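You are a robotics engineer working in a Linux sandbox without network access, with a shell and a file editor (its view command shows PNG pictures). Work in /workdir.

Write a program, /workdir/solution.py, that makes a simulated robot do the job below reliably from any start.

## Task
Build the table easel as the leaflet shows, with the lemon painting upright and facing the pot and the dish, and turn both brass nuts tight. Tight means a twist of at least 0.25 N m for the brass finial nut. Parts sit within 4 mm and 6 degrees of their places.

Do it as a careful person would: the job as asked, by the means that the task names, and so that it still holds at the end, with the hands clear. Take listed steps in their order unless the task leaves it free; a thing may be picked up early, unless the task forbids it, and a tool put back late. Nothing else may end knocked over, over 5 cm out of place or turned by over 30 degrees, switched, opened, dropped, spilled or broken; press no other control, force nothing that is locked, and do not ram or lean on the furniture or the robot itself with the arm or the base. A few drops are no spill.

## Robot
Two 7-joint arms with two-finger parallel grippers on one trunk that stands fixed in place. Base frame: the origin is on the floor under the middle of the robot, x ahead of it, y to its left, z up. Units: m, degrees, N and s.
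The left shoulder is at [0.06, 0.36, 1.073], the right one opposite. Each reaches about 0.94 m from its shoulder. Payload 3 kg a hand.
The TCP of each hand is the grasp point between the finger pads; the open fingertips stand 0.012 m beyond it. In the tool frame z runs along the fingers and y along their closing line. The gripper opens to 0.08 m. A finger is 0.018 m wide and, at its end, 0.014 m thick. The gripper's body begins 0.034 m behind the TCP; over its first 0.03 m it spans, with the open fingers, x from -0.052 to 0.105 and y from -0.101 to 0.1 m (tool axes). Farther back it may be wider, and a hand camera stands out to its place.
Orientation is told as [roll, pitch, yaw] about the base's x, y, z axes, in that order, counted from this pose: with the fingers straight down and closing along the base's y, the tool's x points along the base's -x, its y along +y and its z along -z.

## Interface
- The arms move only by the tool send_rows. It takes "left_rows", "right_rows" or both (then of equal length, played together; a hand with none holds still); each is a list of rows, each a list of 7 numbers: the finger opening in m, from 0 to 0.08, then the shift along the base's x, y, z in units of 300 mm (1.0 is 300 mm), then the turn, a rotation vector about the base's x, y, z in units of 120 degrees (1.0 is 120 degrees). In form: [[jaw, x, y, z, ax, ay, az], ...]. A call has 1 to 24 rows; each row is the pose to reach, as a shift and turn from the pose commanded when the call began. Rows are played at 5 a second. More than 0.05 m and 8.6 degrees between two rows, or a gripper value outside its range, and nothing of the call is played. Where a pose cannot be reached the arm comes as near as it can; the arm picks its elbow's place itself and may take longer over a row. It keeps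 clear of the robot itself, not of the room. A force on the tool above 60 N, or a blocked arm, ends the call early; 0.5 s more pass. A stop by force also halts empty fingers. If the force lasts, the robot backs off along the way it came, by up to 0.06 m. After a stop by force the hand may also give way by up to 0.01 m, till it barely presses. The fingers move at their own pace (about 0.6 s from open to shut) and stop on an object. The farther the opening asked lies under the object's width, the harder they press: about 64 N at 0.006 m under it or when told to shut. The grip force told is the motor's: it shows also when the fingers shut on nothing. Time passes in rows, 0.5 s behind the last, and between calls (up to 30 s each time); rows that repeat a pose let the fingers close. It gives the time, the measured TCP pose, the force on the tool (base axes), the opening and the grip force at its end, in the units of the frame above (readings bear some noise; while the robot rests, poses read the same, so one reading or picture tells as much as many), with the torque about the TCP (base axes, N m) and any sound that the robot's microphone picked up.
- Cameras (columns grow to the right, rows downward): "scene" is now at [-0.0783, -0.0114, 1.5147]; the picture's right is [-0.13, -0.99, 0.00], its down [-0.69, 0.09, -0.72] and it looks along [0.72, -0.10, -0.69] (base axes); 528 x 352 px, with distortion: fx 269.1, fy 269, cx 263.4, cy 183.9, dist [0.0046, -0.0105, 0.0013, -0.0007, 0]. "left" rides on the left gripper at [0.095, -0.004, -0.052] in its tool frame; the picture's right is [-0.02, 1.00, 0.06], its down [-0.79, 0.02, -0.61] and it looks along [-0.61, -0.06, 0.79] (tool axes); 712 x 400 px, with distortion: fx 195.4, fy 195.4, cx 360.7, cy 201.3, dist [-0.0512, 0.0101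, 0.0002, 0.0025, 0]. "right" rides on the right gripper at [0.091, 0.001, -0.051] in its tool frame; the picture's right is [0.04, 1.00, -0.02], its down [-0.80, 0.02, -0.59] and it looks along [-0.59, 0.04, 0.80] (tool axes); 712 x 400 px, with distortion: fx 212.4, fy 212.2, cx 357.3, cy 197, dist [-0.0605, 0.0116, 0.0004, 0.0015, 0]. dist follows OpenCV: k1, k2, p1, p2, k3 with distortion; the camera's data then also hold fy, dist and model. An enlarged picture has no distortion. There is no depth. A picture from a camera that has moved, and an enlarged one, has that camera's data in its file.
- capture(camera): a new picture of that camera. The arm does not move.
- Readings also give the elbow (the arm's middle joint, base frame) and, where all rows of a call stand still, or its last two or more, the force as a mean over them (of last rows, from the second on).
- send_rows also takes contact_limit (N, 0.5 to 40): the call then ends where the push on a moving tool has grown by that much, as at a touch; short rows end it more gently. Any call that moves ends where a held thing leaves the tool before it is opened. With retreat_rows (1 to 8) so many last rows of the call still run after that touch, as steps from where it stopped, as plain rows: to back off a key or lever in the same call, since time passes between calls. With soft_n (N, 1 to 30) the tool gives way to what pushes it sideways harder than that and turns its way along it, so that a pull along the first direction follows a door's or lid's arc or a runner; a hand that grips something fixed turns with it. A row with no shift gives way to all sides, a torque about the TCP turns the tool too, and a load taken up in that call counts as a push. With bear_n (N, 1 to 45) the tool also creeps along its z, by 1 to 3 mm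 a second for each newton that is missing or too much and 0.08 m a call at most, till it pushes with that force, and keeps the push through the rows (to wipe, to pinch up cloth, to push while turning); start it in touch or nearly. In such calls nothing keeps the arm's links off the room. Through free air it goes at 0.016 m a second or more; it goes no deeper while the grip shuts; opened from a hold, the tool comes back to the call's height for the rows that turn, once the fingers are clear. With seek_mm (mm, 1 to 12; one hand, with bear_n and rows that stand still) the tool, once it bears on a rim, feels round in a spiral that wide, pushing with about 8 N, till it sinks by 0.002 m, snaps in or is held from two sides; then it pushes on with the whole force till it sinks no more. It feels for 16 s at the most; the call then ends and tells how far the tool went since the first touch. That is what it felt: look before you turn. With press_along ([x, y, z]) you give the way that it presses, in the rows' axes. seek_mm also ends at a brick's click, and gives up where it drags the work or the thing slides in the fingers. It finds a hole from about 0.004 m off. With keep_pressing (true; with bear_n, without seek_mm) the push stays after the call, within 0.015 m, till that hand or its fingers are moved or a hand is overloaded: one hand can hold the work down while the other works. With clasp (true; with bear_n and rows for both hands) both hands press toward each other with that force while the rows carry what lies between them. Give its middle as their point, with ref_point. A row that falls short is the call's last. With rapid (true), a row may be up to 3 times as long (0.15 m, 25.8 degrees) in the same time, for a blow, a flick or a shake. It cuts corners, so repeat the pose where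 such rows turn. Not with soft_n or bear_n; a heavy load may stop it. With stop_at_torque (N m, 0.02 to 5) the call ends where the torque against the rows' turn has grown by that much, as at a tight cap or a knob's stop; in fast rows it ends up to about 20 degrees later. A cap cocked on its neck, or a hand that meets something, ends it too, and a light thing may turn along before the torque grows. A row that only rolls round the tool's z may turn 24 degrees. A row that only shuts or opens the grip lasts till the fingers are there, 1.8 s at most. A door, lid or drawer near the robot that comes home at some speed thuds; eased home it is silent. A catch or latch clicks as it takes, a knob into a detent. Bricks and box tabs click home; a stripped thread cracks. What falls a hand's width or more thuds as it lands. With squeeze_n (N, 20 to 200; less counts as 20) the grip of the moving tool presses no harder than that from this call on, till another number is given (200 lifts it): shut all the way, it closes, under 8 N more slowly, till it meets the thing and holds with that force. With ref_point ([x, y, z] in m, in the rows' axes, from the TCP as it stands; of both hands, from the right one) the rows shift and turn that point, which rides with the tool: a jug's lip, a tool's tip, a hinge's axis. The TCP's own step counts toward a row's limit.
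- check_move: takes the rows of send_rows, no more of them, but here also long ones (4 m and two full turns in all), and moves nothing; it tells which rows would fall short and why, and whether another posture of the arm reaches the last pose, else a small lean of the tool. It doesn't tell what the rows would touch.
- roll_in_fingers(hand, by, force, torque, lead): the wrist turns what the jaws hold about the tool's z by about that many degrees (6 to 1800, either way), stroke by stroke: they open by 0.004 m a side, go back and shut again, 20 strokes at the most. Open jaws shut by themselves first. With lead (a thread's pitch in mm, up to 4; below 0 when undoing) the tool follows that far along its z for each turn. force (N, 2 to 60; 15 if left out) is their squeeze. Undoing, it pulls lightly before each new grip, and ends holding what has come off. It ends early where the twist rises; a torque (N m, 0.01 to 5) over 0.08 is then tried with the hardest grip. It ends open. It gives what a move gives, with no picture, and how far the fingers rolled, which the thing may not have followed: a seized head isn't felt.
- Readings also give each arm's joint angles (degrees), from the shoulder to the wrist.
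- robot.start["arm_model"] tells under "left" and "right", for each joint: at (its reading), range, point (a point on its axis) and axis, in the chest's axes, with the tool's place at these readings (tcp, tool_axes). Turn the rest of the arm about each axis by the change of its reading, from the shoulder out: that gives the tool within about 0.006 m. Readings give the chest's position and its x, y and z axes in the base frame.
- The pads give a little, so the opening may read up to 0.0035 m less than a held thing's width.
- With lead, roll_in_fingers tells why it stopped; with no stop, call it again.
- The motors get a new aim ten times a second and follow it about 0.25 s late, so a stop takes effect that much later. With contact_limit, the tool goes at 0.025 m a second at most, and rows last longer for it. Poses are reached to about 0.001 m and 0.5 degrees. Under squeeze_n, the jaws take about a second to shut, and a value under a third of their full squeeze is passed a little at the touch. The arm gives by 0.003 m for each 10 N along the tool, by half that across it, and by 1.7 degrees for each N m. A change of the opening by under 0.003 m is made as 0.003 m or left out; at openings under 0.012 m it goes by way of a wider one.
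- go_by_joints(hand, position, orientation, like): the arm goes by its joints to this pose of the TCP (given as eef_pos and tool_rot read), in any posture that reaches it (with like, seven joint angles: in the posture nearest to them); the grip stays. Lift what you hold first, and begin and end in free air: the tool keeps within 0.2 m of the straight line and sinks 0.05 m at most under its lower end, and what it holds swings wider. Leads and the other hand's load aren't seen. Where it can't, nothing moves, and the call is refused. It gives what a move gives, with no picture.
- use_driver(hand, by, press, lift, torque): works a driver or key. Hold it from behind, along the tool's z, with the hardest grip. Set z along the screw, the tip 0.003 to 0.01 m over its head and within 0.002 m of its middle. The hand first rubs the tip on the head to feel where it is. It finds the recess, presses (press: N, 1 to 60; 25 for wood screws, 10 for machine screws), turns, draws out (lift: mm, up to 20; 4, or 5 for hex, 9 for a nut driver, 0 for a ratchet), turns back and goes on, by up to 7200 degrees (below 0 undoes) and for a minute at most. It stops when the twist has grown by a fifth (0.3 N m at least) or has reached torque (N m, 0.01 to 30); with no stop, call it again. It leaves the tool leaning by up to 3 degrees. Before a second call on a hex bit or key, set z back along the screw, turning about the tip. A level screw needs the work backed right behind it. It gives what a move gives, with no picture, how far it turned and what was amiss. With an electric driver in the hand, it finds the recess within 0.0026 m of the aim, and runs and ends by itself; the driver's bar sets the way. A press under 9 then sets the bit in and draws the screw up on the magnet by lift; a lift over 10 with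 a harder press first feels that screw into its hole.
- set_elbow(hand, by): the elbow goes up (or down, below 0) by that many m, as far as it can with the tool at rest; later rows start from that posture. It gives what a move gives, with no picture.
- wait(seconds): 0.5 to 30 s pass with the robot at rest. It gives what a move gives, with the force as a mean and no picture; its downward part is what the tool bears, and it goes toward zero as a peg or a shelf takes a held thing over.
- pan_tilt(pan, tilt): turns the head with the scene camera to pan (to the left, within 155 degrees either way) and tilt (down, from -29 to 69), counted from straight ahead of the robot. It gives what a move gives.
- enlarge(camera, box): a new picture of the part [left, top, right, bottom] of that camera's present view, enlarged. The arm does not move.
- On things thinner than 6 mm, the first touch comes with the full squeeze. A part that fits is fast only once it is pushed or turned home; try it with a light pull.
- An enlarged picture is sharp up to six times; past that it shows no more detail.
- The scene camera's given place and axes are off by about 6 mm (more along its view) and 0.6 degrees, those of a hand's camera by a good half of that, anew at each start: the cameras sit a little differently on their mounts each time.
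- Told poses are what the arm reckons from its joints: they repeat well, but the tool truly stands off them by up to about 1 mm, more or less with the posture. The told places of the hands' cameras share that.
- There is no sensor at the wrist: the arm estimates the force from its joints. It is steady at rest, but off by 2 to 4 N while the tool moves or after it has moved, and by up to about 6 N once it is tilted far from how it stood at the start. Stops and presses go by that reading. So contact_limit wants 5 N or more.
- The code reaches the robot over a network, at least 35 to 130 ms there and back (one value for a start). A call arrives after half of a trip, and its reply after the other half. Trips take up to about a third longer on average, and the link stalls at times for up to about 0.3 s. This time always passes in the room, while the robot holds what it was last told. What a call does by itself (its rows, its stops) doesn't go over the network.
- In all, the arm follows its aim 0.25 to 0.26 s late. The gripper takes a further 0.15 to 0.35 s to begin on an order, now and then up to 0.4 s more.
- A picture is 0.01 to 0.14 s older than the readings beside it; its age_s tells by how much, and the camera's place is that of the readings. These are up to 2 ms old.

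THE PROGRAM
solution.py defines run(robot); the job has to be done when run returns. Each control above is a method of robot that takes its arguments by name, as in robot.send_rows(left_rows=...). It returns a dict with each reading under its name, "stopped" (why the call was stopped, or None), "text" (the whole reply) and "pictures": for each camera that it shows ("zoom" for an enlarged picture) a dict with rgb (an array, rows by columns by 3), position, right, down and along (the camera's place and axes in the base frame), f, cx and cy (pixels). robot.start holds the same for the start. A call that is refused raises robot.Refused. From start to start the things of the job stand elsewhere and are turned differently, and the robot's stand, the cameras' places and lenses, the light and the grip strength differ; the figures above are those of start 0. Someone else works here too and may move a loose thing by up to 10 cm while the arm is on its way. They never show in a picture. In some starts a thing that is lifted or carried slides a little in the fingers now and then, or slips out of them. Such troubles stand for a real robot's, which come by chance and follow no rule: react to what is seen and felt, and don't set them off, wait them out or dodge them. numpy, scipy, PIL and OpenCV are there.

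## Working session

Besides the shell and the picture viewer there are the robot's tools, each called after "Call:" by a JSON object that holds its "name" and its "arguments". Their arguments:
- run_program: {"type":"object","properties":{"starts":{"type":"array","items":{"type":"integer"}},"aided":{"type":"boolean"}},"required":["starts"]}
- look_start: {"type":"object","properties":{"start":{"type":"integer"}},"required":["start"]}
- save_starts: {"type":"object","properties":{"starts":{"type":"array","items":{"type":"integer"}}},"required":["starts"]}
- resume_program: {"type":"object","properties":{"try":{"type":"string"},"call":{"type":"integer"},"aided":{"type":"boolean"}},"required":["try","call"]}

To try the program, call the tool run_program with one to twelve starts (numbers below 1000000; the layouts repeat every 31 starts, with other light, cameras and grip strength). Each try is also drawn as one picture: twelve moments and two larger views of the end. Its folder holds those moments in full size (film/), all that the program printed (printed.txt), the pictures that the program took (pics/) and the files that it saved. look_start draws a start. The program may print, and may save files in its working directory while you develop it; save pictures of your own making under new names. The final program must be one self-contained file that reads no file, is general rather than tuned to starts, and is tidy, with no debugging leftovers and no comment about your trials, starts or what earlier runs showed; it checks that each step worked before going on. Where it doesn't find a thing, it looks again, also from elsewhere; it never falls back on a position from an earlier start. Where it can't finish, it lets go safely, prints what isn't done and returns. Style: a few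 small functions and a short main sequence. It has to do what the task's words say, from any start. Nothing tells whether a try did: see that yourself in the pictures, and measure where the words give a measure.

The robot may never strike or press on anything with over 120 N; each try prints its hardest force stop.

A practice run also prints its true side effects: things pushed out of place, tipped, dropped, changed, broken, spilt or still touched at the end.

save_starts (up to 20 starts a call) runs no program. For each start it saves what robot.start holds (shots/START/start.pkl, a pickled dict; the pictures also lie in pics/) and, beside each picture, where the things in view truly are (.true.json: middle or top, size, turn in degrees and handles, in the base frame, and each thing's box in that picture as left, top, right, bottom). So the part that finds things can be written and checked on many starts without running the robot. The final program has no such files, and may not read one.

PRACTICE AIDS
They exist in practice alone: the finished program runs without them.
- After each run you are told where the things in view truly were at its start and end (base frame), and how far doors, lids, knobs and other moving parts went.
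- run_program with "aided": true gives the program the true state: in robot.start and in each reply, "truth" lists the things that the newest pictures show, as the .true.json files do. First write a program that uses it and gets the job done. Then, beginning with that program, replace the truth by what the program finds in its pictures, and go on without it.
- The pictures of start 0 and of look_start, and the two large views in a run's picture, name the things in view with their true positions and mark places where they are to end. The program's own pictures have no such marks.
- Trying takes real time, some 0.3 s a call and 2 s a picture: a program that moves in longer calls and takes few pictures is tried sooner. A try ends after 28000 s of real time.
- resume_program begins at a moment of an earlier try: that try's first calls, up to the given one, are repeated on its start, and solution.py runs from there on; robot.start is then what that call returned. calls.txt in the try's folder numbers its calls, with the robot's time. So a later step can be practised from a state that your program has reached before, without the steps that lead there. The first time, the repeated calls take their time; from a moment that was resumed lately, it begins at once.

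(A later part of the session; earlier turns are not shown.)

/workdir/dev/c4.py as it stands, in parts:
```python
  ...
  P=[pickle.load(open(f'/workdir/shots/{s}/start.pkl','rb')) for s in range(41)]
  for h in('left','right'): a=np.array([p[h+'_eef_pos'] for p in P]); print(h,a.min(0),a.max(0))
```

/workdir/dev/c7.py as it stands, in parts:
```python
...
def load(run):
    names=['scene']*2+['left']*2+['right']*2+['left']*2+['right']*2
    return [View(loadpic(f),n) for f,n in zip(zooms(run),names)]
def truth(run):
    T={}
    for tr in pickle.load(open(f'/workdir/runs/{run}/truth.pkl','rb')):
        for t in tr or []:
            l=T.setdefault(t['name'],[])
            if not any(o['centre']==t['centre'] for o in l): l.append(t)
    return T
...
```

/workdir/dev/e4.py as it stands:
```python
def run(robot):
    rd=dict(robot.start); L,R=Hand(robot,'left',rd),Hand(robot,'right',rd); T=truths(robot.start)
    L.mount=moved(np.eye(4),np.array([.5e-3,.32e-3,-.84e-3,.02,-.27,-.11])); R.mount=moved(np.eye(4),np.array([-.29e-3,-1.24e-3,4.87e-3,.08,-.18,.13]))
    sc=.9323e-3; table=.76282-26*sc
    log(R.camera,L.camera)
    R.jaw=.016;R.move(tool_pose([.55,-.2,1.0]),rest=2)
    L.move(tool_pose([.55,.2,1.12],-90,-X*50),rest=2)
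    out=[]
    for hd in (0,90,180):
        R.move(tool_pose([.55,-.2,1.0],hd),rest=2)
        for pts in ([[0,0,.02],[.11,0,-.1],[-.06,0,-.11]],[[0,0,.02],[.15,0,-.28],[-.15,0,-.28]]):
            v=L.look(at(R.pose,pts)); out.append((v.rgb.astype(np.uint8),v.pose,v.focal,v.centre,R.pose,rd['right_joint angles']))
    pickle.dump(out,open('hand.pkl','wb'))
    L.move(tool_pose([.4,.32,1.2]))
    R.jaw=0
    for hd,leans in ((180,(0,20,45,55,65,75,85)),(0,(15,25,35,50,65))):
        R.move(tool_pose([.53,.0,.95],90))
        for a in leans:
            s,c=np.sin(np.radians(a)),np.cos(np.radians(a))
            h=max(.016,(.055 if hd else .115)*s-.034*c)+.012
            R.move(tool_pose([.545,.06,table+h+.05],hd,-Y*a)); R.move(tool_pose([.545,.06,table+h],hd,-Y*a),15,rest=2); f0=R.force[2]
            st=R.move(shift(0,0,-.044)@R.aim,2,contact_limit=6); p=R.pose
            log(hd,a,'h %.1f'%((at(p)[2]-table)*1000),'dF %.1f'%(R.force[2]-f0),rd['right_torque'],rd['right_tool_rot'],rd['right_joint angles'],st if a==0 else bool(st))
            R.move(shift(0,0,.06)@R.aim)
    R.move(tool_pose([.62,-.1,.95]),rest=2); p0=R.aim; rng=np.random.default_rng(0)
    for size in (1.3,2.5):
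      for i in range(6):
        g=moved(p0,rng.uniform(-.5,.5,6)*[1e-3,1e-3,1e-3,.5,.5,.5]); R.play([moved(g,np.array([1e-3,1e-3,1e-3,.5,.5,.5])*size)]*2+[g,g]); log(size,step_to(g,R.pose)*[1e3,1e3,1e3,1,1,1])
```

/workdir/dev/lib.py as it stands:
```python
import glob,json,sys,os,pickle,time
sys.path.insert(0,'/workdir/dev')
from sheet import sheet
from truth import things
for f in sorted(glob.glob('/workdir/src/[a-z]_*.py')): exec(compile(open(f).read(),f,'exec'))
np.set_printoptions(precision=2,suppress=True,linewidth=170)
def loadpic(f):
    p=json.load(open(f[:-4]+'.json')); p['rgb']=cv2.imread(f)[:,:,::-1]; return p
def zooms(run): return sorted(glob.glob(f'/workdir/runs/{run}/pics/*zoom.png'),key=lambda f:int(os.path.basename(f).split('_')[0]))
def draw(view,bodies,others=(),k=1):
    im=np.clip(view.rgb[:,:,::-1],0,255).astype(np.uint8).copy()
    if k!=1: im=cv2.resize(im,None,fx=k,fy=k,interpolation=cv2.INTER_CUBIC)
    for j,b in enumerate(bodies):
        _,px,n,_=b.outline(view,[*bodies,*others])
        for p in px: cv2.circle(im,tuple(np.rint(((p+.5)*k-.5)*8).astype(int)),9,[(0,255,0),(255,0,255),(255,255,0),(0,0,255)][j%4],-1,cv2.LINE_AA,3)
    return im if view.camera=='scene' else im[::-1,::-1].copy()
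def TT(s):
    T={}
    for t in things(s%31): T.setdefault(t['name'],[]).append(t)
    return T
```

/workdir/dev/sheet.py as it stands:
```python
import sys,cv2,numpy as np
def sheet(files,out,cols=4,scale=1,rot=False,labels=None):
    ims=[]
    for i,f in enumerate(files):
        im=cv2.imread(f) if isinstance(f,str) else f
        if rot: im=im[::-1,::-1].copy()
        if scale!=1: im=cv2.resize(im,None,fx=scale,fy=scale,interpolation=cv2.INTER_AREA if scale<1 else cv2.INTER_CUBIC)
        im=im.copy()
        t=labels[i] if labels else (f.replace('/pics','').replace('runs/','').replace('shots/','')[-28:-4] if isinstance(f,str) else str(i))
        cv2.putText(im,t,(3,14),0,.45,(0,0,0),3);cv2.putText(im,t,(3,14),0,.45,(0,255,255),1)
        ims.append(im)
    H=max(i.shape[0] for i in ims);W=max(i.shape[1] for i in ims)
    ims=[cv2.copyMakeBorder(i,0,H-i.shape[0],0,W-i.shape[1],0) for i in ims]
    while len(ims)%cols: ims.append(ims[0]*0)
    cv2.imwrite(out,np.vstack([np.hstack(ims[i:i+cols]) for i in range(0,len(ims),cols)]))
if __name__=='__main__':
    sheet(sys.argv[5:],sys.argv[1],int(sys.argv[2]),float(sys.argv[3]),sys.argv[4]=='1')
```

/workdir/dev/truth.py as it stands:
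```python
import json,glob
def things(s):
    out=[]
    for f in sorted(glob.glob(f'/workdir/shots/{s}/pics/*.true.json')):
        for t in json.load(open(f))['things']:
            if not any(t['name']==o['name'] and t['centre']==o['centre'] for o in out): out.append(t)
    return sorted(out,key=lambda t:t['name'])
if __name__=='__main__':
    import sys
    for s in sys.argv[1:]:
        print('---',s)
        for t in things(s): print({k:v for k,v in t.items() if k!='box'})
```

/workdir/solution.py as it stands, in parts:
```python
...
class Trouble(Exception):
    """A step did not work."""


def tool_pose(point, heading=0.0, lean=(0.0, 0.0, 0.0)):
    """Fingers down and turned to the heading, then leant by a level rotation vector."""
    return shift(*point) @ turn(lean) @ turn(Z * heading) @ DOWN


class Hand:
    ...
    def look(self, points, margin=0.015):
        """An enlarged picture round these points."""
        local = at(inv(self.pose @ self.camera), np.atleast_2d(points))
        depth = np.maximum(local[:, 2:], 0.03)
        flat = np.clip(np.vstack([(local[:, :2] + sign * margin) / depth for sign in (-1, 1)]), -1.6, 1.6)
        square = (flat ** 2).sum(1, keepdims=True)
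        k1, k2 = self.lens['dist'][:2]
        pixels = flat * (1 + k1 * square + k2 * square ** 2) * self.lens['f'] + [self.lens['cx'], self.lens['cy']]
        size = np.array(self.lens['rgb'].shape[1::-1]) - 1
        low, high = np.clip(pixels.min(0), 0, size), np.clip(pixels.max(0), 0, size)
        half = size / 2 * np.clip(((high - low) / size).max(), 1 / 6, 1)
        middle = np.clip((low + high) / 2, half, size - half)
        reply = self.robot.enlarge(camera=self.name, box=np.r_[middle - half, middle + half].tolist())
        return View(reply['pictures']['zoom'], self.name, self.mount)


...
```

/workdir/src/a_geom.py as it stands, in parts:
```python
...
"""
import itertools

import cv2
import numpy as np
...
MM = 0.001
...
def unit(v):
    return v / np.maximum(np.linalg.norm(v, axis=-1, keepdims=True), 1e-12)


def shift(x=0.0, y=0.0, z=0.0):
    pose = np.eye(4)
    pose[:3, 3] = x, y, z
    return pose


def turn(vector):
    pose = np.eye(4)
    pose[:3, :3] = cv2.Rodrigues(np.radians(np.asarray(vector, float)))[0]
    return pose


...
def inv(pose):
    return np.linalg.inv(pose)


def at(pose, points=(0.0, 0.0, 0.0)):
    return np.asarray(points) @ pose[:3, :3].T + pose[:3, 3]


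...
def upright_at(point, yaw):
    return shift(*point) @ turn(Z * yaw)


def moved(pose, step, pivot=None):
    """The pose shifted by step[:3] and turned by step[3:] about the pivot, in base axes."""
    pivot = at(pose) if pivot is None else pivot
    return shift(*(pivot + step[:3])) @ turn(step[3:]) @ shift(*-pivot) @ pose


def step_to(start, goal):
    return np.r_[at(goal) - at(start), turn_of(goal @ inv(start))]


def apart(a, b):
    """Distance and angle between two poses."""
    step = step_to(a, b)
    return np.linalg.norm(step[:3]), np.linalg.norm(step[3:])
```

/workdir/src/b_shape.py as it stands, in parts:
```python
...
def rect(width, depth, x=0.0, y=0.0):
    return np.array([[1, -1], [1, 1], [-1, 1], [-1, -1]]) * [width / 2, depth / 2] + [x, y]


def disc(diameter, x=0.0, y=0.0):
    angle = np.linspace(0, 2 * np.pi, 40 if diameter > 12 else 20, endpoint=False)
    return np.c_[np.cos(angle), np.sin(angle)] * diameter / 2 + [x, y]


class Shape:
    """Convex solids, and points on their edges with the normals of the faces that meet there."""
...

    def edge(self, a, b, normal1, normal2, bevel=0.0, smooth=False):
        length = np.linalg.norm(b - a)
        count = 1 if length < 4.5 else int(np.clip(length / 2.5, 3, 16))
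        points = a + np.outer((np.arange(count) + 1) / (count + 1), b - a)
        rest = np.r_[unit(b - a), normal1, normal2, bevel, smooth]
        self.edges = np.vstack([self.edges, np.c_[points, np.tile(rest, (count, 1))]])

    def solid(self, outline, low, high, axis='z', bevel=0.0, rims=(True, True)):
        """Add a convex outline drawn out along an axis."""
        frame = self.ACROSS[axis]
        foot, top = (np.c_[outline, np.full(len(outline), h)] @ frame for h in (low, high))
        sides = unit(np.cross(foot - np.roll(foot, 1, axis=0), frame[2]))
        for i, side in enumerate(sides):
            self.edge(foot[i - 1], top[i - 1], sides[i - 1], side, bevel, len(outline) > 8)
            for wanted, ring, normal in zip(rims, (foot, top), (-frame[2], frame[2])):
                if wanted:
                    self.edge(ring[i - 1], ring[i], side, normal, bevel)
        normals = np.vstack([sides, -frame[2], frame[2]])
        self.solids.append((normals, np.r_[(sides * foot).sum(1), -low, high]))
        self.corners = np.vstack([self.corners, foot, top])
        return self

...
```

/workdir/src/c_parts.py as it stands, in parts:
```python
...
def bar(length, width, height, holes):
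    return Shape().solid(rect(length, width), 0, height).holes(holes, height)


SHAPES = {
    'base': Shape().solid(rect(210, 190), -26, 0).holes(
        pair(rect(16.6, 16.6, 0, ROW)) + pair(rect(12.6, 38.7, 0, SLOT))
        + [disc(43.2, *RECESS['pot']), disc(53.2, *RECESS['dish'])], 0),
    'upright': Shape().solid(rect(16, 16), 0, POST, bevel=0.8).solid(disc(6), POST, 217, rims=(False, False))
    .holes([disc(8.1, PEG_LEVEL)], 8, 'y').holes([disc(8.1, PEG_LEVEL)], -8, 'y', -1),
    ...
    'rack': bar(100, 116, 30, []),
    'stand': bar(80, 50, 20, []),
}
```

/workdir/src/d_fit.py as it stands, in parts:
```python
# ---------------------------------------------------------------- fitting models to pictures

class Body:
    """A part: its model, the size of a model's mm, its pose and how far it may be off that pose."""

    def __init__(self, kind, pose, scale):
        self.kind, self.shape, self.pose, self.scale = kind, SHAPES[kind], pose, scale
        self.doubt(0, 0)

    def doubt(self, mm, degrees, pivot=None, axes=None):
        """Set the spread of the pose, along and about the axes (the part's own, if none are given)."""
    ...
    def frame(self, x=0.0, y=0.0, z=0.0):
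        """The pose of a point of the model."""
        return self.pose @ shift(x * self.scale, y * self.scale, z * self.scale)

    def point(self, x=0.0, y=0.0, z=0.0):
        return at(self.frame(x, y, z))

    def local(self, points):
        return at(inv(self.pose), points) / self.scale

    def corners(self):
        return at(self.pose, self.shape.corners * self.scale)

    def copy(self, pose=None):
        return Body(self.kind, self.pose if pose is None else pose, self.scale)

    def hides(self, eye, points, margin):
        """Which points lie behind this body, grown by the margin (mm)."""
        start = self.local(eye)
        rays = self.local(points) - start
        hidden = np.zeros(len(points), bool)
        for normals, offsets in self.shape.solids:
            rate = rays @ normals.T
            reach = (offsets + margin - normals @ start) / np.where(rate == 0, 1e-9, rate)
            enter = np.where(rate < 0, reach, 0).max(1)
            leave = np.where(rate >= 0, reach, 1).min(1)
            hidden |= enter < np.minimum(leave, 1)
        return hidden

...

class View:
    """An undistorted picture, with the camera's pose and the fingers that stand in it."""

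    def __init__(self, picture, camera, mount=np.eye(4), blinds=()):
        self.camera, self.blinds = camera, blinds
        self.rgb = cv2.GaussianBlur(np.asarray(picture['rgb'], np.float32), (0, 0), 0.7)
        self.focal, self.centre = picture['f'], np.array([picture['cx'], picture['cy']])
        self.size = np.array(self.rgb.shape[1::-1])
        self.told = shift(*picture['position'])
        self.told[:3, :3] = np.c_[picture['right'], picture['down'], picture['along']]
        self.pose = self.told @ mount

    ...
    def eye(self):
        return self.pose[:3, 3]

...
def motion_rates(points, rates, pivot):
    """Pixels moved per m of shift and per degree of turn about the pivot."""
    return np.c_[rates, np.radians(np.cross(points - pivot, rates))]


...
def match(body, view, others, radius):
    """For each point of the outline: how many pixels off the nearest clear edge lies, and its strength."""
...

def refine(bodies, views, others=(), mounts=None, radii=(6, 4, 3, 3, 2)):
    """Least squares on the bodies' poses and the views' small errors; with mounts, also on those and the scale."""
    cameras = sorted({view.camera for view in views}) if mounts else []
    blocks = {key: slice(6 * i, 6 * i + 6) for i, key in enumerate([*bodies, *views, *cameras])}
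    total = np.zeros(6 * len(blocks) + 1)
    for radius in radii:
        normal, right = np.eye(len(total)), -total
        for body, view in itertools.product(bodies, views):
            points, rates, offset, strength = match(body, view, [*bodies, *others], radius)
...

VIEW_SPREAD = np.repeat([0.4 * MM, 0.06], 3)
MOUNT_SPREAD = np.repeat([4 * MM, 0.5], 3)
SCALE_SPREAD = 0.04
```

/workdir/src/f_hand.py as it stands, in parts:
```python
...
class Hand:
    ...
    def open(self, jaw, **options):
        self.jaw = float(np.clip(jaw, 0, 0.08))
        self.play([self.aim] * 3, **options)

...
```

View /workdir/dev/s.png

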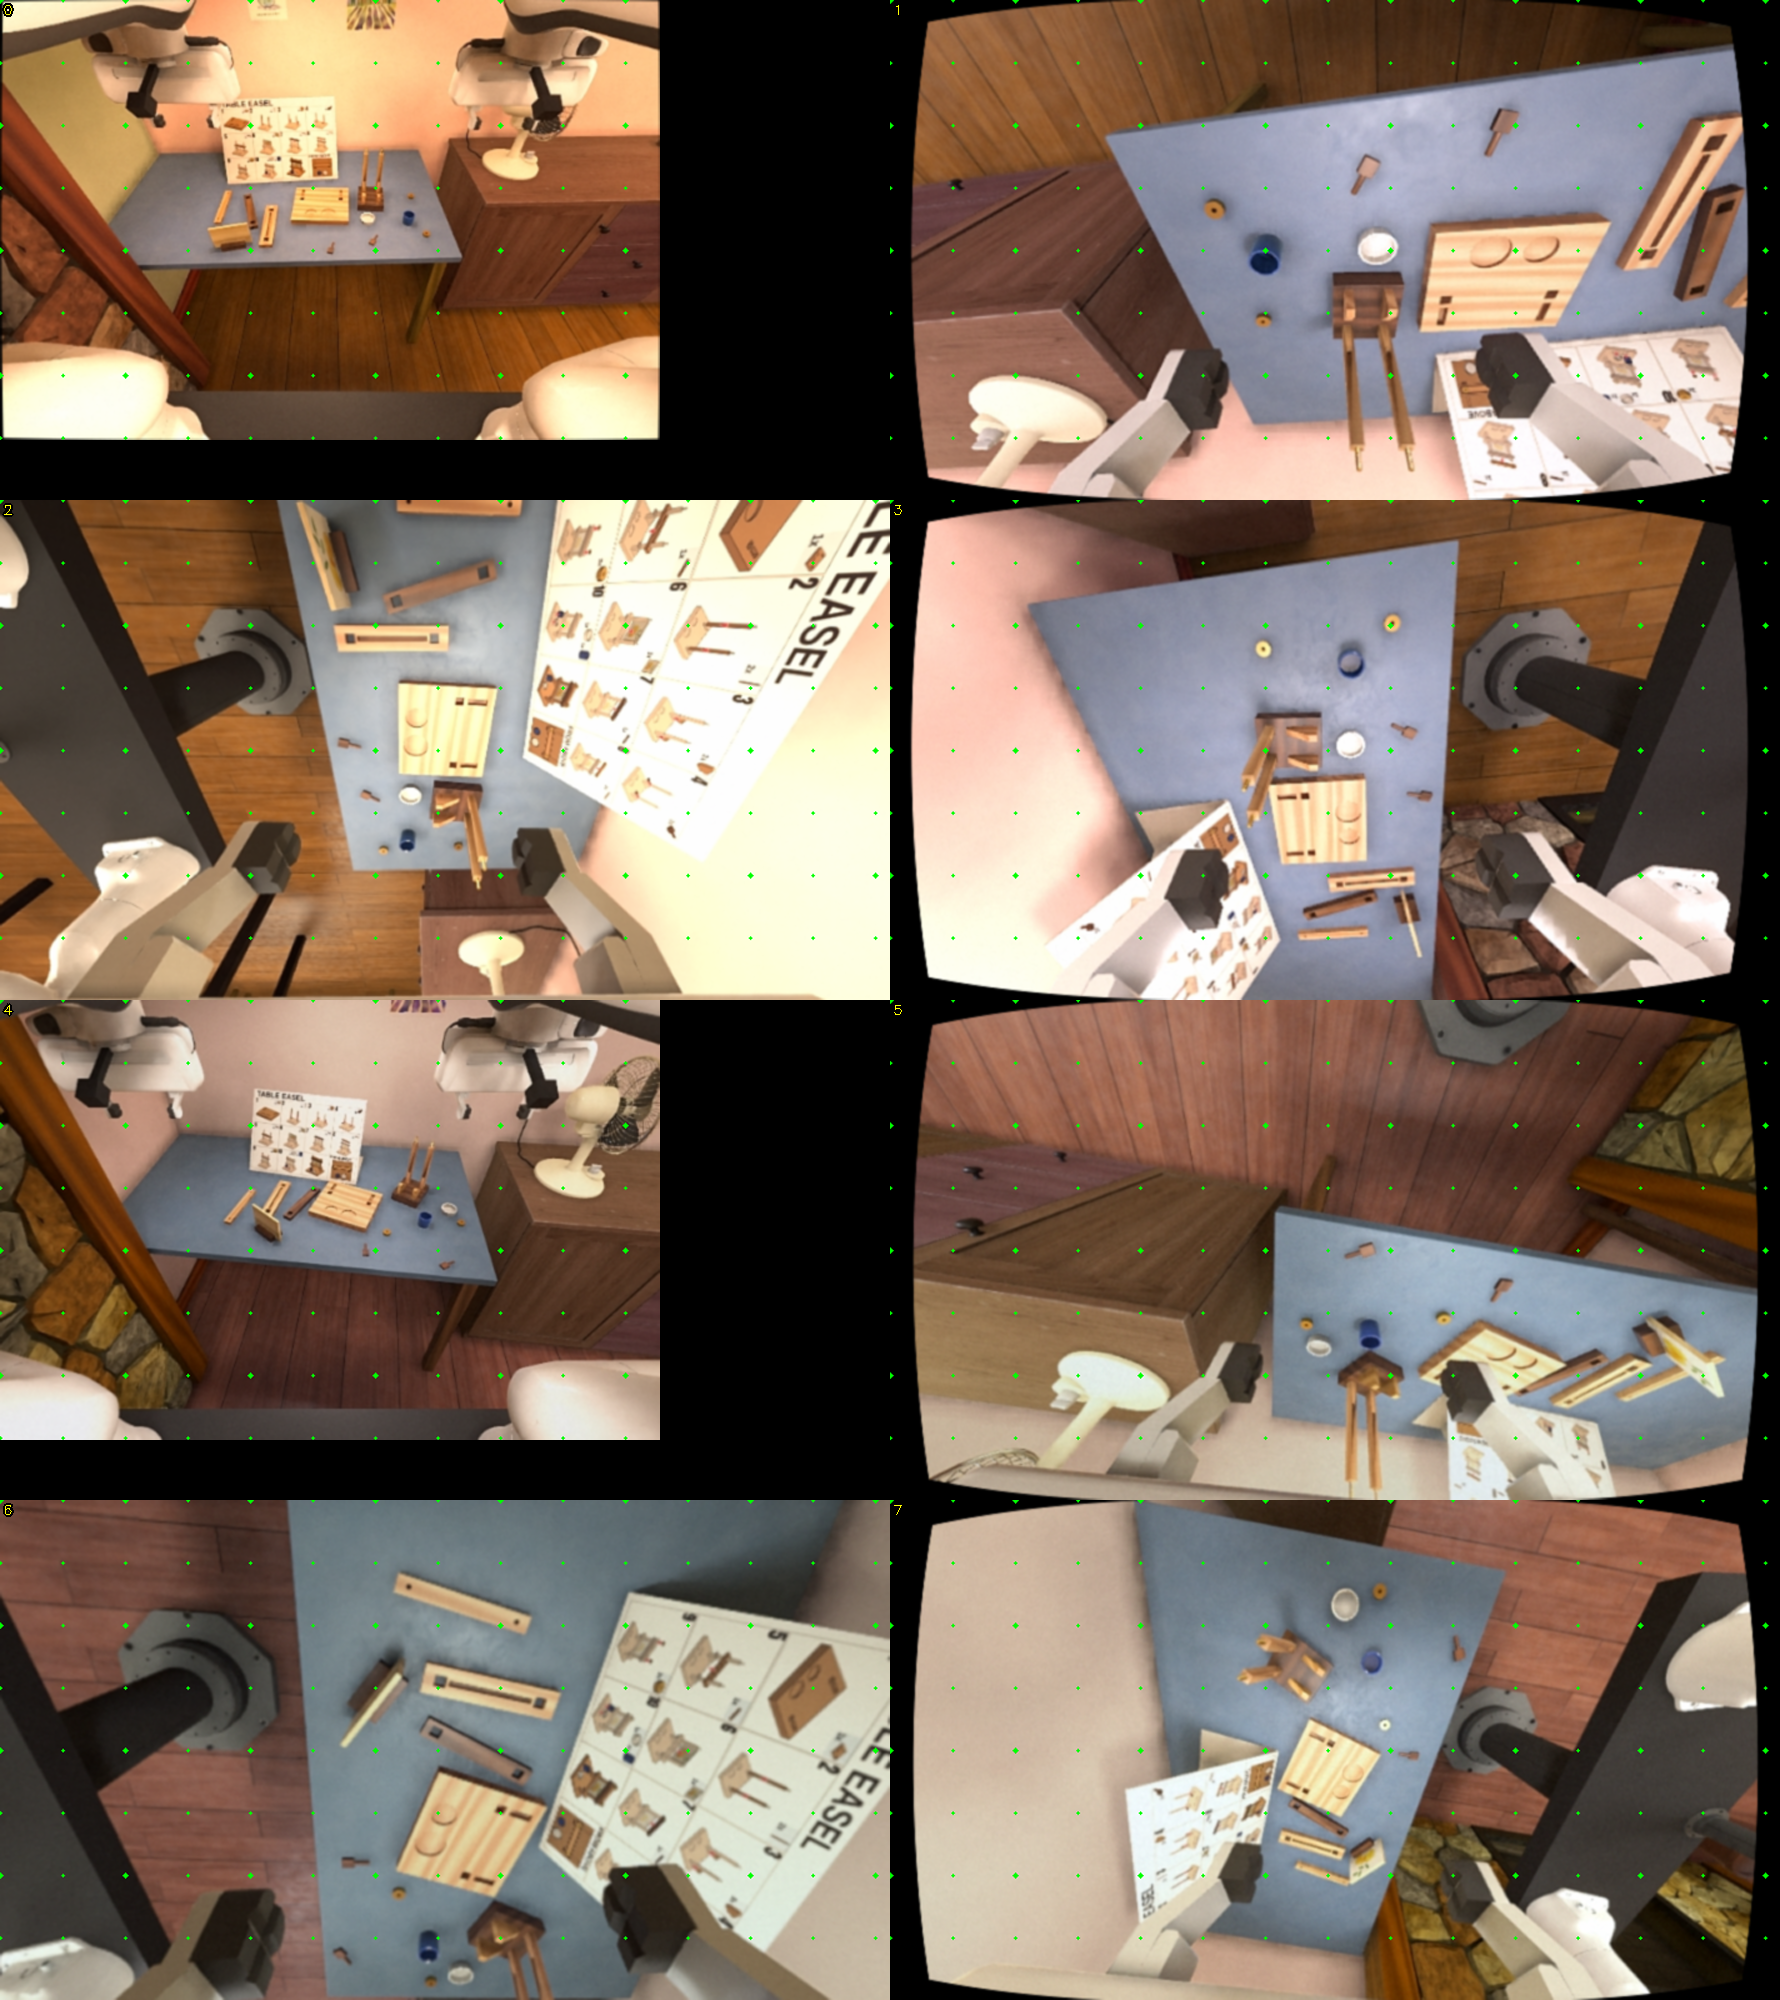

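```bash
cd /workdir/dev && cat > /tmp/t.py <<'EOF'
import sys; sys.path.insert(0,'/workdir/dev')
from lib import *
def ray(s,k,X_,Y_):
    P,V=pickle.load(open(f'/tmp/room{s}.pkl','rb')); pose,f,c=V[k]; px=np.array([X_%890,Y_%500])/1.25
    pose=inv(P)@pose; return pose[:3,3],unit(pose[:3,:3]@np.r_[(px-c)/f,1])
def tri(n,s,*obs):
    A=0;b=0
    for o in obs:
        p,d=ray(s,*o); M=np.eye(3)-np.outer(d,d); A=A+M; b=b+M@p
    print(n,np.linalg.solve(A,b)*1000)
def lev(n,s,o,z): p,d=ray(s,*o); print(n,(p+d*(z-p[2])/d[2])*1000)
tri('dresser',99,(0,485,203),(1,1061,309),(2,421,913)); tri('dresser',93,(0,531,1227),(1,1186,1317))
tri('fan foot',99,(0,510,165),(1,1037,405),(2,490,950))
lev('post floor',99,(0,208,378),-.747); lev('post floor',93,(0,206,1365),-.742);lev('post floor',93,(1,1570,1162),-.742);lev('post floor',93,(1,1572,1185),-.742); lev('wall floor',93,(1,1688,1020),-.742)
tri('leaf BR',99,(0,338,178),(2,524,757),(3,1229,801)); tri('leaf TR',99,(0,334,97),(2,706,860),(3,1045,947)); lev('leaf BL',99,(0,227,184),0)
tri('leaf BR',93,(0,357,1183),(2,540,1842),(3,1278,1751)); tri('leaf TR',93,(0,366,1099),(3,1126,1789)); tri('leaf BL',93,(0,250,1170),(2,628,1592)); lev('leaf back',93,(3,1201,1731),0)
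lev('table back',99,(3,1028,604),0)
EOF
python /tmp/t.py
```

```text
dresser [ 195.43 -131.62   53.01]
dresser [ 77.11 -57.14 137.73]
fan foot [ 417.32 -320.12   60.83]
post floor [ -66.46  999.13 -747.  ]
post floor [ -34.32  999.85 -742.  ]
post floor [ -85.76  969.6  -742.  ]
post floor [  -6.46 1038.37 -742.  ]
wall floor [-500.6  1027.58 -742.  ]
leaf BR [427.98 387.42   5.59]
leaf TR [590.33 397.81 279.66]
leaf BL [408.55 837.36   0.  ]
leaf BR [374.62 410.66   2.82]
leaf TR [515.78 396.14 259.04]
leaf BL [417.12 815.2    0.58]
leaf back [558.72 396.8    0.  ]
table back [648.28  -0.5    0.  ]
```

```bash
cd /workdir/dev && cat > /tmp/t.py <<'EOF'
import sys; sys.path.insert(0,'/workdir/dev')
from lib import *
ims=[]
for s in range(93,105):
    im=cv2.imread(f'/workdir/runs/011_start{s}/pics/018_left.png')[:,380:]; ims.append(np.rot90(im,1).copy())
sheet(ims,'/workdir/dev/s.png',4,1.15)
EOF
python /tmp/t.py
```

```text
(no output)
```

View /workdir/dev/s.png

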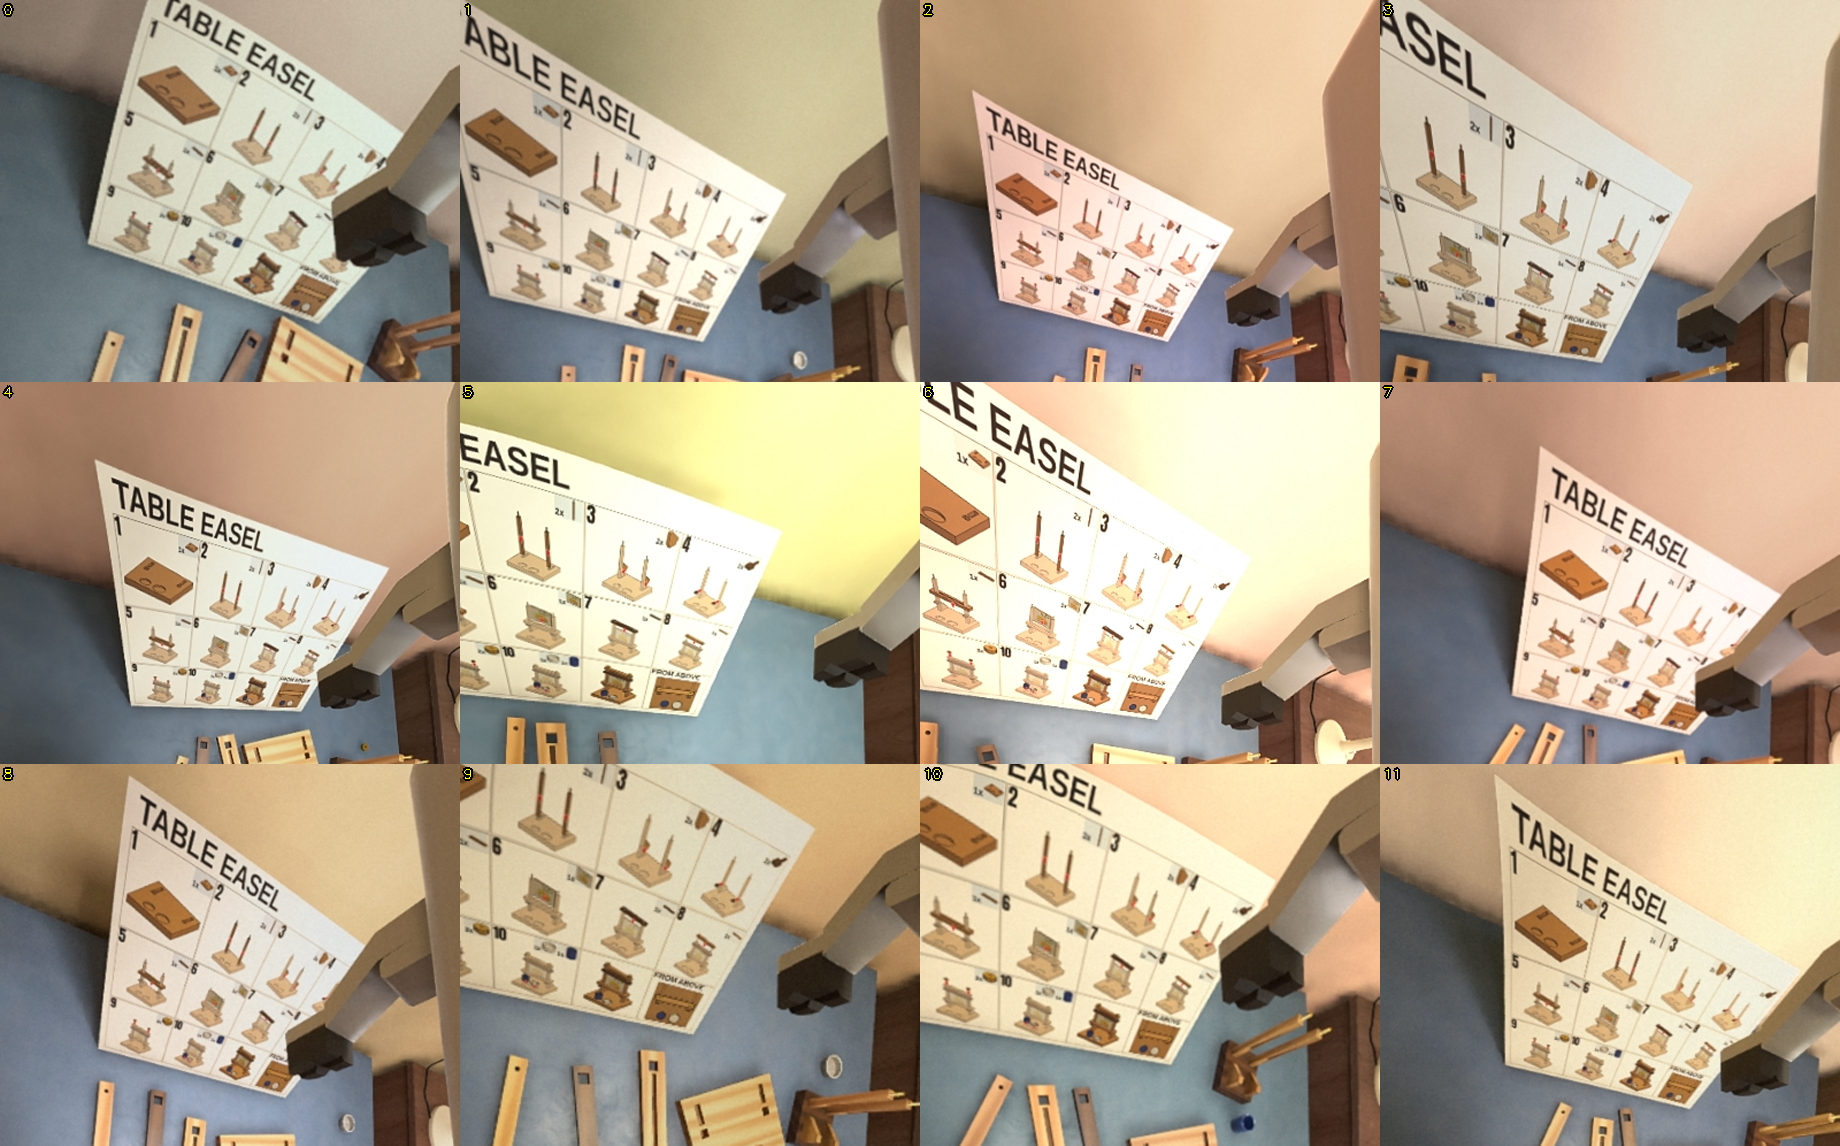

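```bash
cd /workdir
python - <<'EOF'
s=open('src/b_shape.py').read()
s=s.replace('''def disc(diameter, x=0.0, y=0.0):
    angle = np.linspace(0, 2 * np.pi, 40 if diameter > 12 else 20, endpoint=False)
''','''def disc(diameter, x=0.0, y=0.0, sides=None):
    angle = np.linspace(0, 2 * np.pi, sides or (40 if diameter > 12 else 20), endpoint=False)
''')
s=s.replace('''        """Add a convex outline drawn out along an axis."""''','''        """Add a convex, anticlockwise outline drawn out along an axis."""''')
s=s.rstrip('\n')+'''

    def known_by(self, *lines):
        """Keep only these level lines as edges."""
        self.edges = self.edges[:0]
        for a, b in lines:
            self.edge(a, b, Z, Z)
        return self


'''
open('src/b_shape.py','w').write(s)
s=open('src/c_parts.py').read()
s=s.replace("""    'stand': bar(80, 50, 20, []),
""","""    'stand': bar(80, 50, 20, []),
    'leaflet': Shape().solid([[-15, 0], [190, 0], [140, 290]], -245, 245, 'x').known_by((-210 * X, 210 * X)),
    'table': Shape().solid(rect(650, 1200, 325, 600), -25, 0).solid(rect(800, 300, -390, 1115), 0, 1000)
    .known_by((0 * X, 400 * X), (0 * Y, 400 * Y)),
    'finger': Shape().solid(rect(18, 14.5, 0, 7.25), -7, 12)
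    .solid([[9, -34], [26, -34], [26, -18], [14.5, 0], [3, -7]], -9, 9, 'x'),
    'gripper': Shape().solid([[-34, -21], [-34, 21], [-90, 33], [-157, 33], [-157, -33], [-90, -33]], -105, 105, 'y')
    .solid(rect(35, 34, -37.5), -81, -43).solid([[-46, 98], [-68, 113], [-85, 88], [-61, 73]], -22, 22, 'y')
    .solid([[-68, 83], [-80, 88], [-106, 30], [-94, 26]], -12, 12, 'y').solid(disc(106, sides=8), -262, -108),
    'forearm': Shape().solid(rect(110, 145, 0, 22), -55, 300),
""")
open('src/c_parts.py','w').write(s)
s=open('src/d_fit.py').read()
s=s.replace('''    def hides(self, eye''','''    def middle(self):
        return self.point(*self.shape.middle)

    def clearance(self, other):
        """About how far the other body's edges keep outside this one."""
        relative = inv(self.pose) @ other.pose
        points = at(relative, other.shape.wire * other.scale).T / self.scale
        return self.scale * min((normals @ points - offsets[:, None]).max(0).min()
                                for normals, offsets in self.shape.solids)

    def nears(self, other, gap):
        between = np.linalg.norm(self.middle() - other.middle())
        return (between < self.shape.radius * self.scale + other.shape.radius * other.scale + gap
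                and (other.clearance(self) < gap or self.clearance(other) < gap))

    def hides(self, eye''')
s=s.replace('''        return at(self.frame(x, y, z))
''','''        return at(self.pose, np.array([x, y, z]) * self.scale)
''')
open('src/d_fit.py','w').write(s)
s=open('src/b_shape.py').read()
s=s.replace('''    def edge(self''','''    @cached_property
    def middle(self):
        return (self.corners.min(0) + self.corners.max(0)) / 2

    @cached_property
    def radius(self):
        return np.linalg.norm(self.corners - self.middle, axis=1).max()

    @cached_property
    def wire(self):
        return np.vstack([self.corners, self.edges[:, :3]])

    def edge(self''',1)
open('src/b_shape.py','w').write(s)
s=open('src/a_geom.py').read()
s=s.replace("import itertools\n","import itertools\nfrom functools import cached_property\n")
open('src/a_geom.py','w').write(s)
EOF
cd dev; cat > /tmp/t.py <<'EOF'
import sys; sys.path.insert(0,'/workdir/dev')
from lib import *
for k,S in SHAPES.items():
    print(k,len(S.wire),[bool(((S.corners@n.T-o).max(1)<1e-6).any()) for n,o in S.solids])
NAME={'base':'easel base','peg':'ledge peg','ledge':'easel ledge','painting':'lemon painting','clamp':'dark clamp bar','rail':'easel head rail','pot':'blue water pot','dish':'white paint dish','nut':'brass finial nut','stand':'slotted block'}
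for s in range(31):
    T=TT(s); sc=T['easel base'][0]['size'][0]/210; B=[]
    for k,n in NAME.items():
        for t in T.get(n,[]):
            b=Body(k,upright_at(t['centre'],t['yaw']),sc); b.pose=b.frame(*-b.shape.middle); B.append(b)
    g=sorted((round(min(a.clearance(b),b.clearance(a))*1000),a.kind,b.kind) for a,b in itertools.combinations(B,2) if {a.kind,b.kind}!={'painting','stand'})
    print(s,*[f'{x}:{a}-{b}' for x,a,b in g if x<20],{t['tilt'] for l in T.values() for t in l})
EOF
python /tmp/t.py
```

```text
base 384 [True]
upright 360 [True, True]
brace 206 [True, True]
peg 324 [True, True]
ledge 246 [True]
clamp 192 [True]
rail 168 [True]
painting 148 [True]
nut 380 [True]
pot 840 [True]
dish 480 [True]
rack 184 [True]
stand 168 [True]
leaflet 22 [True]
table 48 [True, True]
finger 201 [True, True]
gripper 1164 [True, True, True, True, True]
forearm 200 [True]
0 13:ledge-stand 16:base-clamp {0}
1 18:base-clamp 19:pot-nut {0}
2 17:base-peg {0}
3 18:base-clamp {0}
4 14:base-ledge 14:ledge-stand 16:clamp-rail 17:ledge-clamp {0}
5 14:peg-nut 15:ledge-rail 16:base-peg {0}
6 16:ledge-clamp {0}
7 {0}
8 {0}
9 {0}
10 19:ledge-rail {0}
11 15:ledge-clamp {0}
12 18:clamp-rail 18:nut-nut {0}
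13 {0}
14 14:ledge-clamp {0}
15 18:clamp-stand 18:ledge-painting {0}
16 12:peg-nut 16:ledge-clamp {0}
17 15:ledge-clamp 18:clamp-rail {0}
18 15:base-clamp {0}
19 {0}
20 {0}
21 17:ledge-clamp {0}
22 18:clamp-rail {0}
23 {0}
24 {0}
25 13:base-peg 18:clamp-rail {0}
26 14:base-nut 18:rail-stand {0}
27 12:ledge-painting 14:base-peg 14:clamp-stand 19:peg-peg {0}
28 13:peg-peg 19:base-peg 19:rail-stand {0}
29 {0}
30 {0}
```

```bash
cd /workdir && python - <<'EOF'
s=open('src/d_fit.py').read()
s=s.replace('''    def __init__(self, picture, camera, mount=np.eye(4), blinds=()):''','''    def __init__(self, picture, camera, blinds=()):''')
s=s.replace("self.pose = self.told @ mount","self.pose = self.told @ camera.mount")
s=s.replace("and the fingers that stand in it","and the arms that stand in it")
a=s.index("def refine(")
s=s[:a]+'''def refine(bodies, views, others=(), calibrate=False, radii=(6, 4, 3, 3, 2)):
    """Least squares on the bodies' poses and the views' small errors; to calibrate, on mounts and scale too."""
    cameras = list(dict.fromkeys(view.camera for view in views)) if calibrate else []
    blocks = {key: slice(6 * i, 6 * i + 6) for i, key in enumerate([*bodies, *views, *cameras])}
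    total = np.zeros(6 * len(blocks) + 1)
    for radius in radii:
        normal, right = np.eye(len(total)), -total
        for body, view in itertools.product(bodies, views):
            points, rates, offset, strength = match(body, view, {*bodies, *others}, radius)
            rows = np.zeros((len(points), len(total)))
            rows[:, blocks[body]] = motion_rates(points, rates, body.pivot) @ body.spread
            own = -motion_rates(points, rates, view.eye) @ np.kron(np.eye(2), view.pose[:3, :3])
            rows[:, blocks[view]] = own * VIEW_SPREAD
            if calibrate:
                rows[:, blocks[view.camera]] = own * MOUNT_SPREAD
                rows[:, -1] = ((points - at(body.pose)) * rates).sum(1) * SCALE_SPREAD
            weight = strength ** 2 / (1 + (offset / (0.3 * radius)) ** 2) ** 2
            normal, right = normal + rows.T * weight @ rows, right + rows.T @ (weight * offset)
        step = np.linalg.solve(normal, right)
        total = total + step
        for body in bodies:
            body.pose = moved(body.pose, body.spread @ step[blocks[body]], body.pivot)
            body.scale *= 1 + step[-1] * SCALE_SPREAD
        for view in views:
            change = step[blocks[view.camera]] * MOUNT_SPREAD if calibrate else 0
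            view.pose = view.pose @ moved(np.eye(4), step[blocks[view]] * VIEW_SPREAD + change)
        for camera in cameras:
            camera.mount = camera.mount @ moved(np.eye(4), step[blocks[camera]] * MOUNT_SPREAD)


'''
s=s.replace('''class Body:''','''VIEW_SPREAD = np.repeat([0.4 * MM, 0.06], 3)
MOUNT_SPREAD = np.repeat([4 * MM, 0.5], 3)
SCALE_SPREAD = 0.04


class Body:''')
s=s.replace('''        start = self.local(eye)
        rays = self.local(points) - start
        hidden = np.zeros(len(points), bool)
        for normals, offsets in self.shape.solids:
            rate = rays @ normals.T
            reach = (offsets + margin - normals @ start) / np.where(rate == 0, 1e-9, rate)
            enter = np.where(rate < 0, reach, 0).max(1)
            leave = np.where(rate >= 0, reach, 1).min(1)
''','''        start = self.local(eye)
        rays = self.local(points) - start
        hidden = np.zeros(len(points), bool)
        for normals, offsets in self.shape.solids:
            rate = normals @ rays.T + 1e-9
            reach = (offsets + margin - normals @ start)[:, None] / rate
            enter = np.where(rate < 0, reach, 0).max(0)
            leave = np.where(rate >= 0, reach, 1).min(0)
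''')
s=s.replace("return at(inv(self.pose), points) / self.scale","return (points - self.pose[:3, 3]) @ self.pose[:3, :3] / self.scale")
open('src/d_fit.py','w').write(s)
s=open('src/a_geom.py').read()
s=s.replace('''def shift(''','''def wrap(angle):
    return (angle + 180) % 360 - 180


def shift(''')
s=s.replace('''def apart(a, b):
    """Distance and angle between two poses."""
    step = step_to(a, b)
    return np.linalg.norm(step[:3]), np.linalg.norm(step[3:])
''','''def apart(a, b, mm, degrees):
    """How many times this distance or this angle two poses differ by."""
    step = step_to(a, b)
    return max(np.linalg.norm(step[:3]) / (mm * MM), np.linalg.norm(step[3:]) / degrees)


def between(start, goal, mm, degrees):
    """The straight way to the goal, in steps of at most this size."""
    count = int(apart(start, goal, mm, degrees)) + 1
    return [moved(start, step_to(start, goal) * (i + 1) / count) for i in range(count)]
''')
open('src/a_geom.py','w').write(s)
s=open('src/d_fit.py').read()
s=s.replace('''        between = np.linalg.norm(self.middle() - other.middle())
        return (between <''','''        distance = np.linalg.norm(self.middle() - other.middle())
        return (distance <''')
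s=s.replace('''class View:''','''def clear(bodies, obstacles, gap):
    return not any(body.nears(other, gap) for body in bodies for other in obstacles)


class View:''')
open('src/d_fit.py','w').write(s)
EOF
cat > src/f_hand.py <<'EOF'
# ---------------------------------------------------------------- the robot

DOWN = np.diag([-1.0, 1.0, -1.0, 1.0])
STRETCH = 0.706    # from the shoulder to the wrist, at most
TWIST = 158        # of the last joint, either way from the middle of its range
ARM_GAP = 0.025    # kept between the two arms


class Trouble(Exception):
    """A step did not work."""


def tool_pose(point, heading=0.0, lean=(0.0, 0.0, 0.0)):
    """Fingers down and turned to the heading, then leant by a level rotation vector."""
    return shift(*point) @ turn(lean) @ turn(Z * heading) @ DOWN


class Camera:
    """A camera on the head or on a hand, and how it truly sits on its mount."""

    def __init__(self, robot, name, carrier=lambda: np.eye(4)):
        self.robot, self.name, self.carrier, self.mount = robot, name, carrier, np.eye(4)
        self.lens = robot.capture(camera=name)['pictures'][name]
        self.offset = inv(carrier()) @ View(self.lens, self).told

    def zoom(self, points, margin, blinds):
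        """An enlarged picture round these points."""
        local = at(inv(self.carrier() @ self.offset @ self.mount), np.atleast_2d(points))
        depth = np.maximum(local[:, 2:], 0.03)
        flat = np.clip(np.vstack([(local[:, :2] + sign * margin) / depth for sign in (-1, 1)]), -1.6, 1.6)
        square = (flat ** 2).sum(1, keepdims=True)
        k1, k2 = self.lens['dist'][:2]
        pixels = flat * (1 + k1 * square + k2 * square ** 2) * self.lens['f'] + [self.lens['cx'], self.lens['cy']]
        size = np.array(self.lens['rgb'].shape[1::-1]) - 1
        low, high = np.clip(pixels.min(0), 0, size), np.clip(pixels.max(0), 0, size)
        half = size / 2 * np.clip(((high - low) / size).max(), 1 / 6, 1)
        middle = np.clip((low + high) / 2, half, size - half)
        reply = self.robot.enlarge(camera=self.name, box=np.r_[middle - half, middle + half].tolist())
        return View(reply['pictures']['zoom'], self, blinds)


class Hand:
    """One arm with its gripper and camera, and the part that it holds."""

    def __init__(self, robot, name, readings):
        self.robot, self.name, self.readings = robot, name, readings
        self.side = 1 if name == 'left' else -1
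        self.shoulder = np.array([0.06, 0.36 * self.side, 1.073])
        self.home = tool_pose([0.42, 0.27 * self.side, 1.24])
        self.aim, self.jaw = self.pose, 0.08
        self.part, self.grip = None, None
        self.camera = Camera(robot, name, lambda: self.pose)

    @property
    def pose(self):
        roll, pitch, yaw = self.readings[self.name + '_tool_rot']
        return shift(*self.readings[self.name + '_eef_pos']) @ turn(Z * yaw) @ turn(Y * pitch) @ turn(X * roll) @ DOWN

    @property
    def width(self):
        return self.readings[self.name + '_width']

    def wrist(self, poses):
        """For poses of the tool: the wrist's place, and the last joint's turn from the middle of its range."""
        across, along = poses[..., :3, 0], poses[..., :3, 2]
        flange = poses[..., :3, 3] - 0.207 * along
        back = unit(np.cross(np.cross(along, self.shoulder - 0.25 * Z - flange), along))
        twist = np.degrees(np.arctan2((np.cross(across, back) * along).sum(-1), (across * back).sum(-1)))
        return flange + 0.088 * back, wrap(self.side * twist + 45)

    def strain(self, poses):
        """How awkward poses are for the arm; infinite where it can't reach them."""
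        wrist, twist = self.wrist(poses)
        spare = np.minimum((STRETCH - np.linalg.norm(wrist - self.shoulder, axis=-1)) / 0.04, (TWIST - abs(twist)) / 40)
        lean = np.degrees(np.arccos(np.clip(-poses[..., 2, 2], -1, 1)))
        strain = (lean / 30) ** 2 + 2 * (1 - spare).clip(0) ** 2 + abs(twist - 30) / 400
        return np.where((spare > 0) & (lean < 67), strain, np.inf)

    def bodies(self, pose=None, width=None):
        """Fingers, gripper and forearm, as they stand or as they would."""
        pose, width = self.pose if pose is None else pose, self.width if width is None else width
        wrist, _ = self.wrist(pose)
        back = self.shoulder - wrist
        bend = np.arccos(min((0.048 + back @ back) / (0.786 * np.linalg.norm(back)), 1))
        along = np.cos(bend) * unit(back) + np.sin(bend) * unit(np.cross(np.cross(back, Z), back))
        inward = self.side * unit(np.cross(wrist - at(pose), pose[:3, 2])) * -1
        forearm = shift(*wrist)
        forearm[:3, 0] = unit(np.cross(inward, along))
        forearm[:3, 1:3] = np.c_[np.cross(along, forearm[:3, 0]), along]
        fingers = [Body('finger', pose @ turn(Z * angle) @ shift(0, width / 2), MM) for angle in (0, 180)]
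        return [*fingers, Body('gripper', pose, MM), Body('forearm', forearm, MM)]

    def note(self, reply, aim=None):
        """Take in a reply; tell what kept the arm from its aim, if anything did."""
        self.readings.update(reply)
        amiss = reply['stopped']
        if aim is not None and ('as far as' in reply['text'] or apart(self.pose, aim, 8, 4) > 1):
            amiss = amiss or 'the arm fell short'
        self.aim = self.pose if amiss or aim is None else aim
        if self.part:
            self.part.pose = self.pose @ inv(self.grip)
        return amiss

    def play(self, poses, **options):
        for first in range(0, len(poses), 24):
            batch = poses[first:first + 24]
            rows = [[self.jaw, *step_to(self.aim, pose) / np.repeat([0.3, 120], 3)] for pose in batch]
            reply = self.robot.send_rows(**{self.name + '_rows': np.array(rows).tolist()}, **options)
            amiss = self.note(reply, None if 'bear_n' in options else batch[-1])
            if amiss:
                return amiss
        return None

    def follow(self, poses, **options):
        amiss = self.play(poses, **options)
        if amiss:
            raise Trouble(f'{self.name} hand: {amiss}')

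    def move(self, goal, mm=15, **options):
        self.follow(between(self.aim, goal, mm, 6), **options)

    def feel(self, goal, newtons=7):
        """Go gently toward the pose; tell if something was touched on the way."""
        return bool(self.play(between(self.aim, goal, 2, 2), contact_limit=newtons))

    def open(self, jaw):
        self.jaw, self.part = float(np.clip(jaw, 0, 0.08)), None
        self.play([self.aim] * 3)


EOF
python - <<'EOF'
import sys; sys.path.insert(0,'/workdir/dev')
from lib import *
class R:
    def __init__(s,st): s.start=st
    def capture(s,camera): return s.start
def fk(m,q):
    T=shift(0,0,1.0728); out=[]
    for p,a,d in zip(m['point'],m['axis'],np.array(q)-m['at']):
        out.append((at(T,p),T[:3,:3]@np.array(a))); T=T@shift(*p)@turn(np.array(a)*d)@shift(*-np.array(p))
    return out
for s in (0,5):
  st=pickle.load(open(f'/workdir/shots/{s}/start.pkl','rb'))
  for n in ('left','right'):
    h=Hand(R(st),n,dict(st)); w,t=h.wrist(h.pose); m=st['arm_model'][n]; f=h.bodies()[3]
    print(n,w*1000,fk(m,m['at'])[5][0]*1000,t-45,m['at'][6],f.point(0,0,393),st[n+'_elbow'],f.pose[:3,1],np.linalg.det(f.pose),m['range'][6])
EOF
```

```text
left [ 341.51  108.17 1296.6 ] [ 339.2  105.6 1296.4] 41.81437921064082 39.62 [0.06 0.36 1.4 ] [0.0501, 0.35, 1.399] [ 0.67  0.75 -0.  ] 0.9999999999999998 [-209.0, 119.0]
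right [ 363.01 -340.92 1216.15] [ 362.9 -339.2 1215.8] 3.595242651045794 2.56 [ 0.01 -0.36  1.4 ] [0.0141, -0.357, 1.3959] [ 0.06 -1.    0.  ] 1.0000000000000002 [-209.0, 119.0]
left [ 551.4   235.42 1264.6 ] [ 551.6  236.1 1264.5] 14.22543797558069 14.8 [0.19 0.33 1.37] [0.1859, 0.331, 1.3728] [ 0.25  0.97 -0.  ] 1.0 [-209.0, 119.0]
right [ 482.14 -218.9  1230.5 ] [ 482.3 -218.9 1230.5] 18.48253102299188 18.5 [ 0.14 -0.33  1.39] [0.141, -0.333, 1.3881] [ 0.32 -0.95  0.  ] 1.0 [-209.0, 119.0]
```

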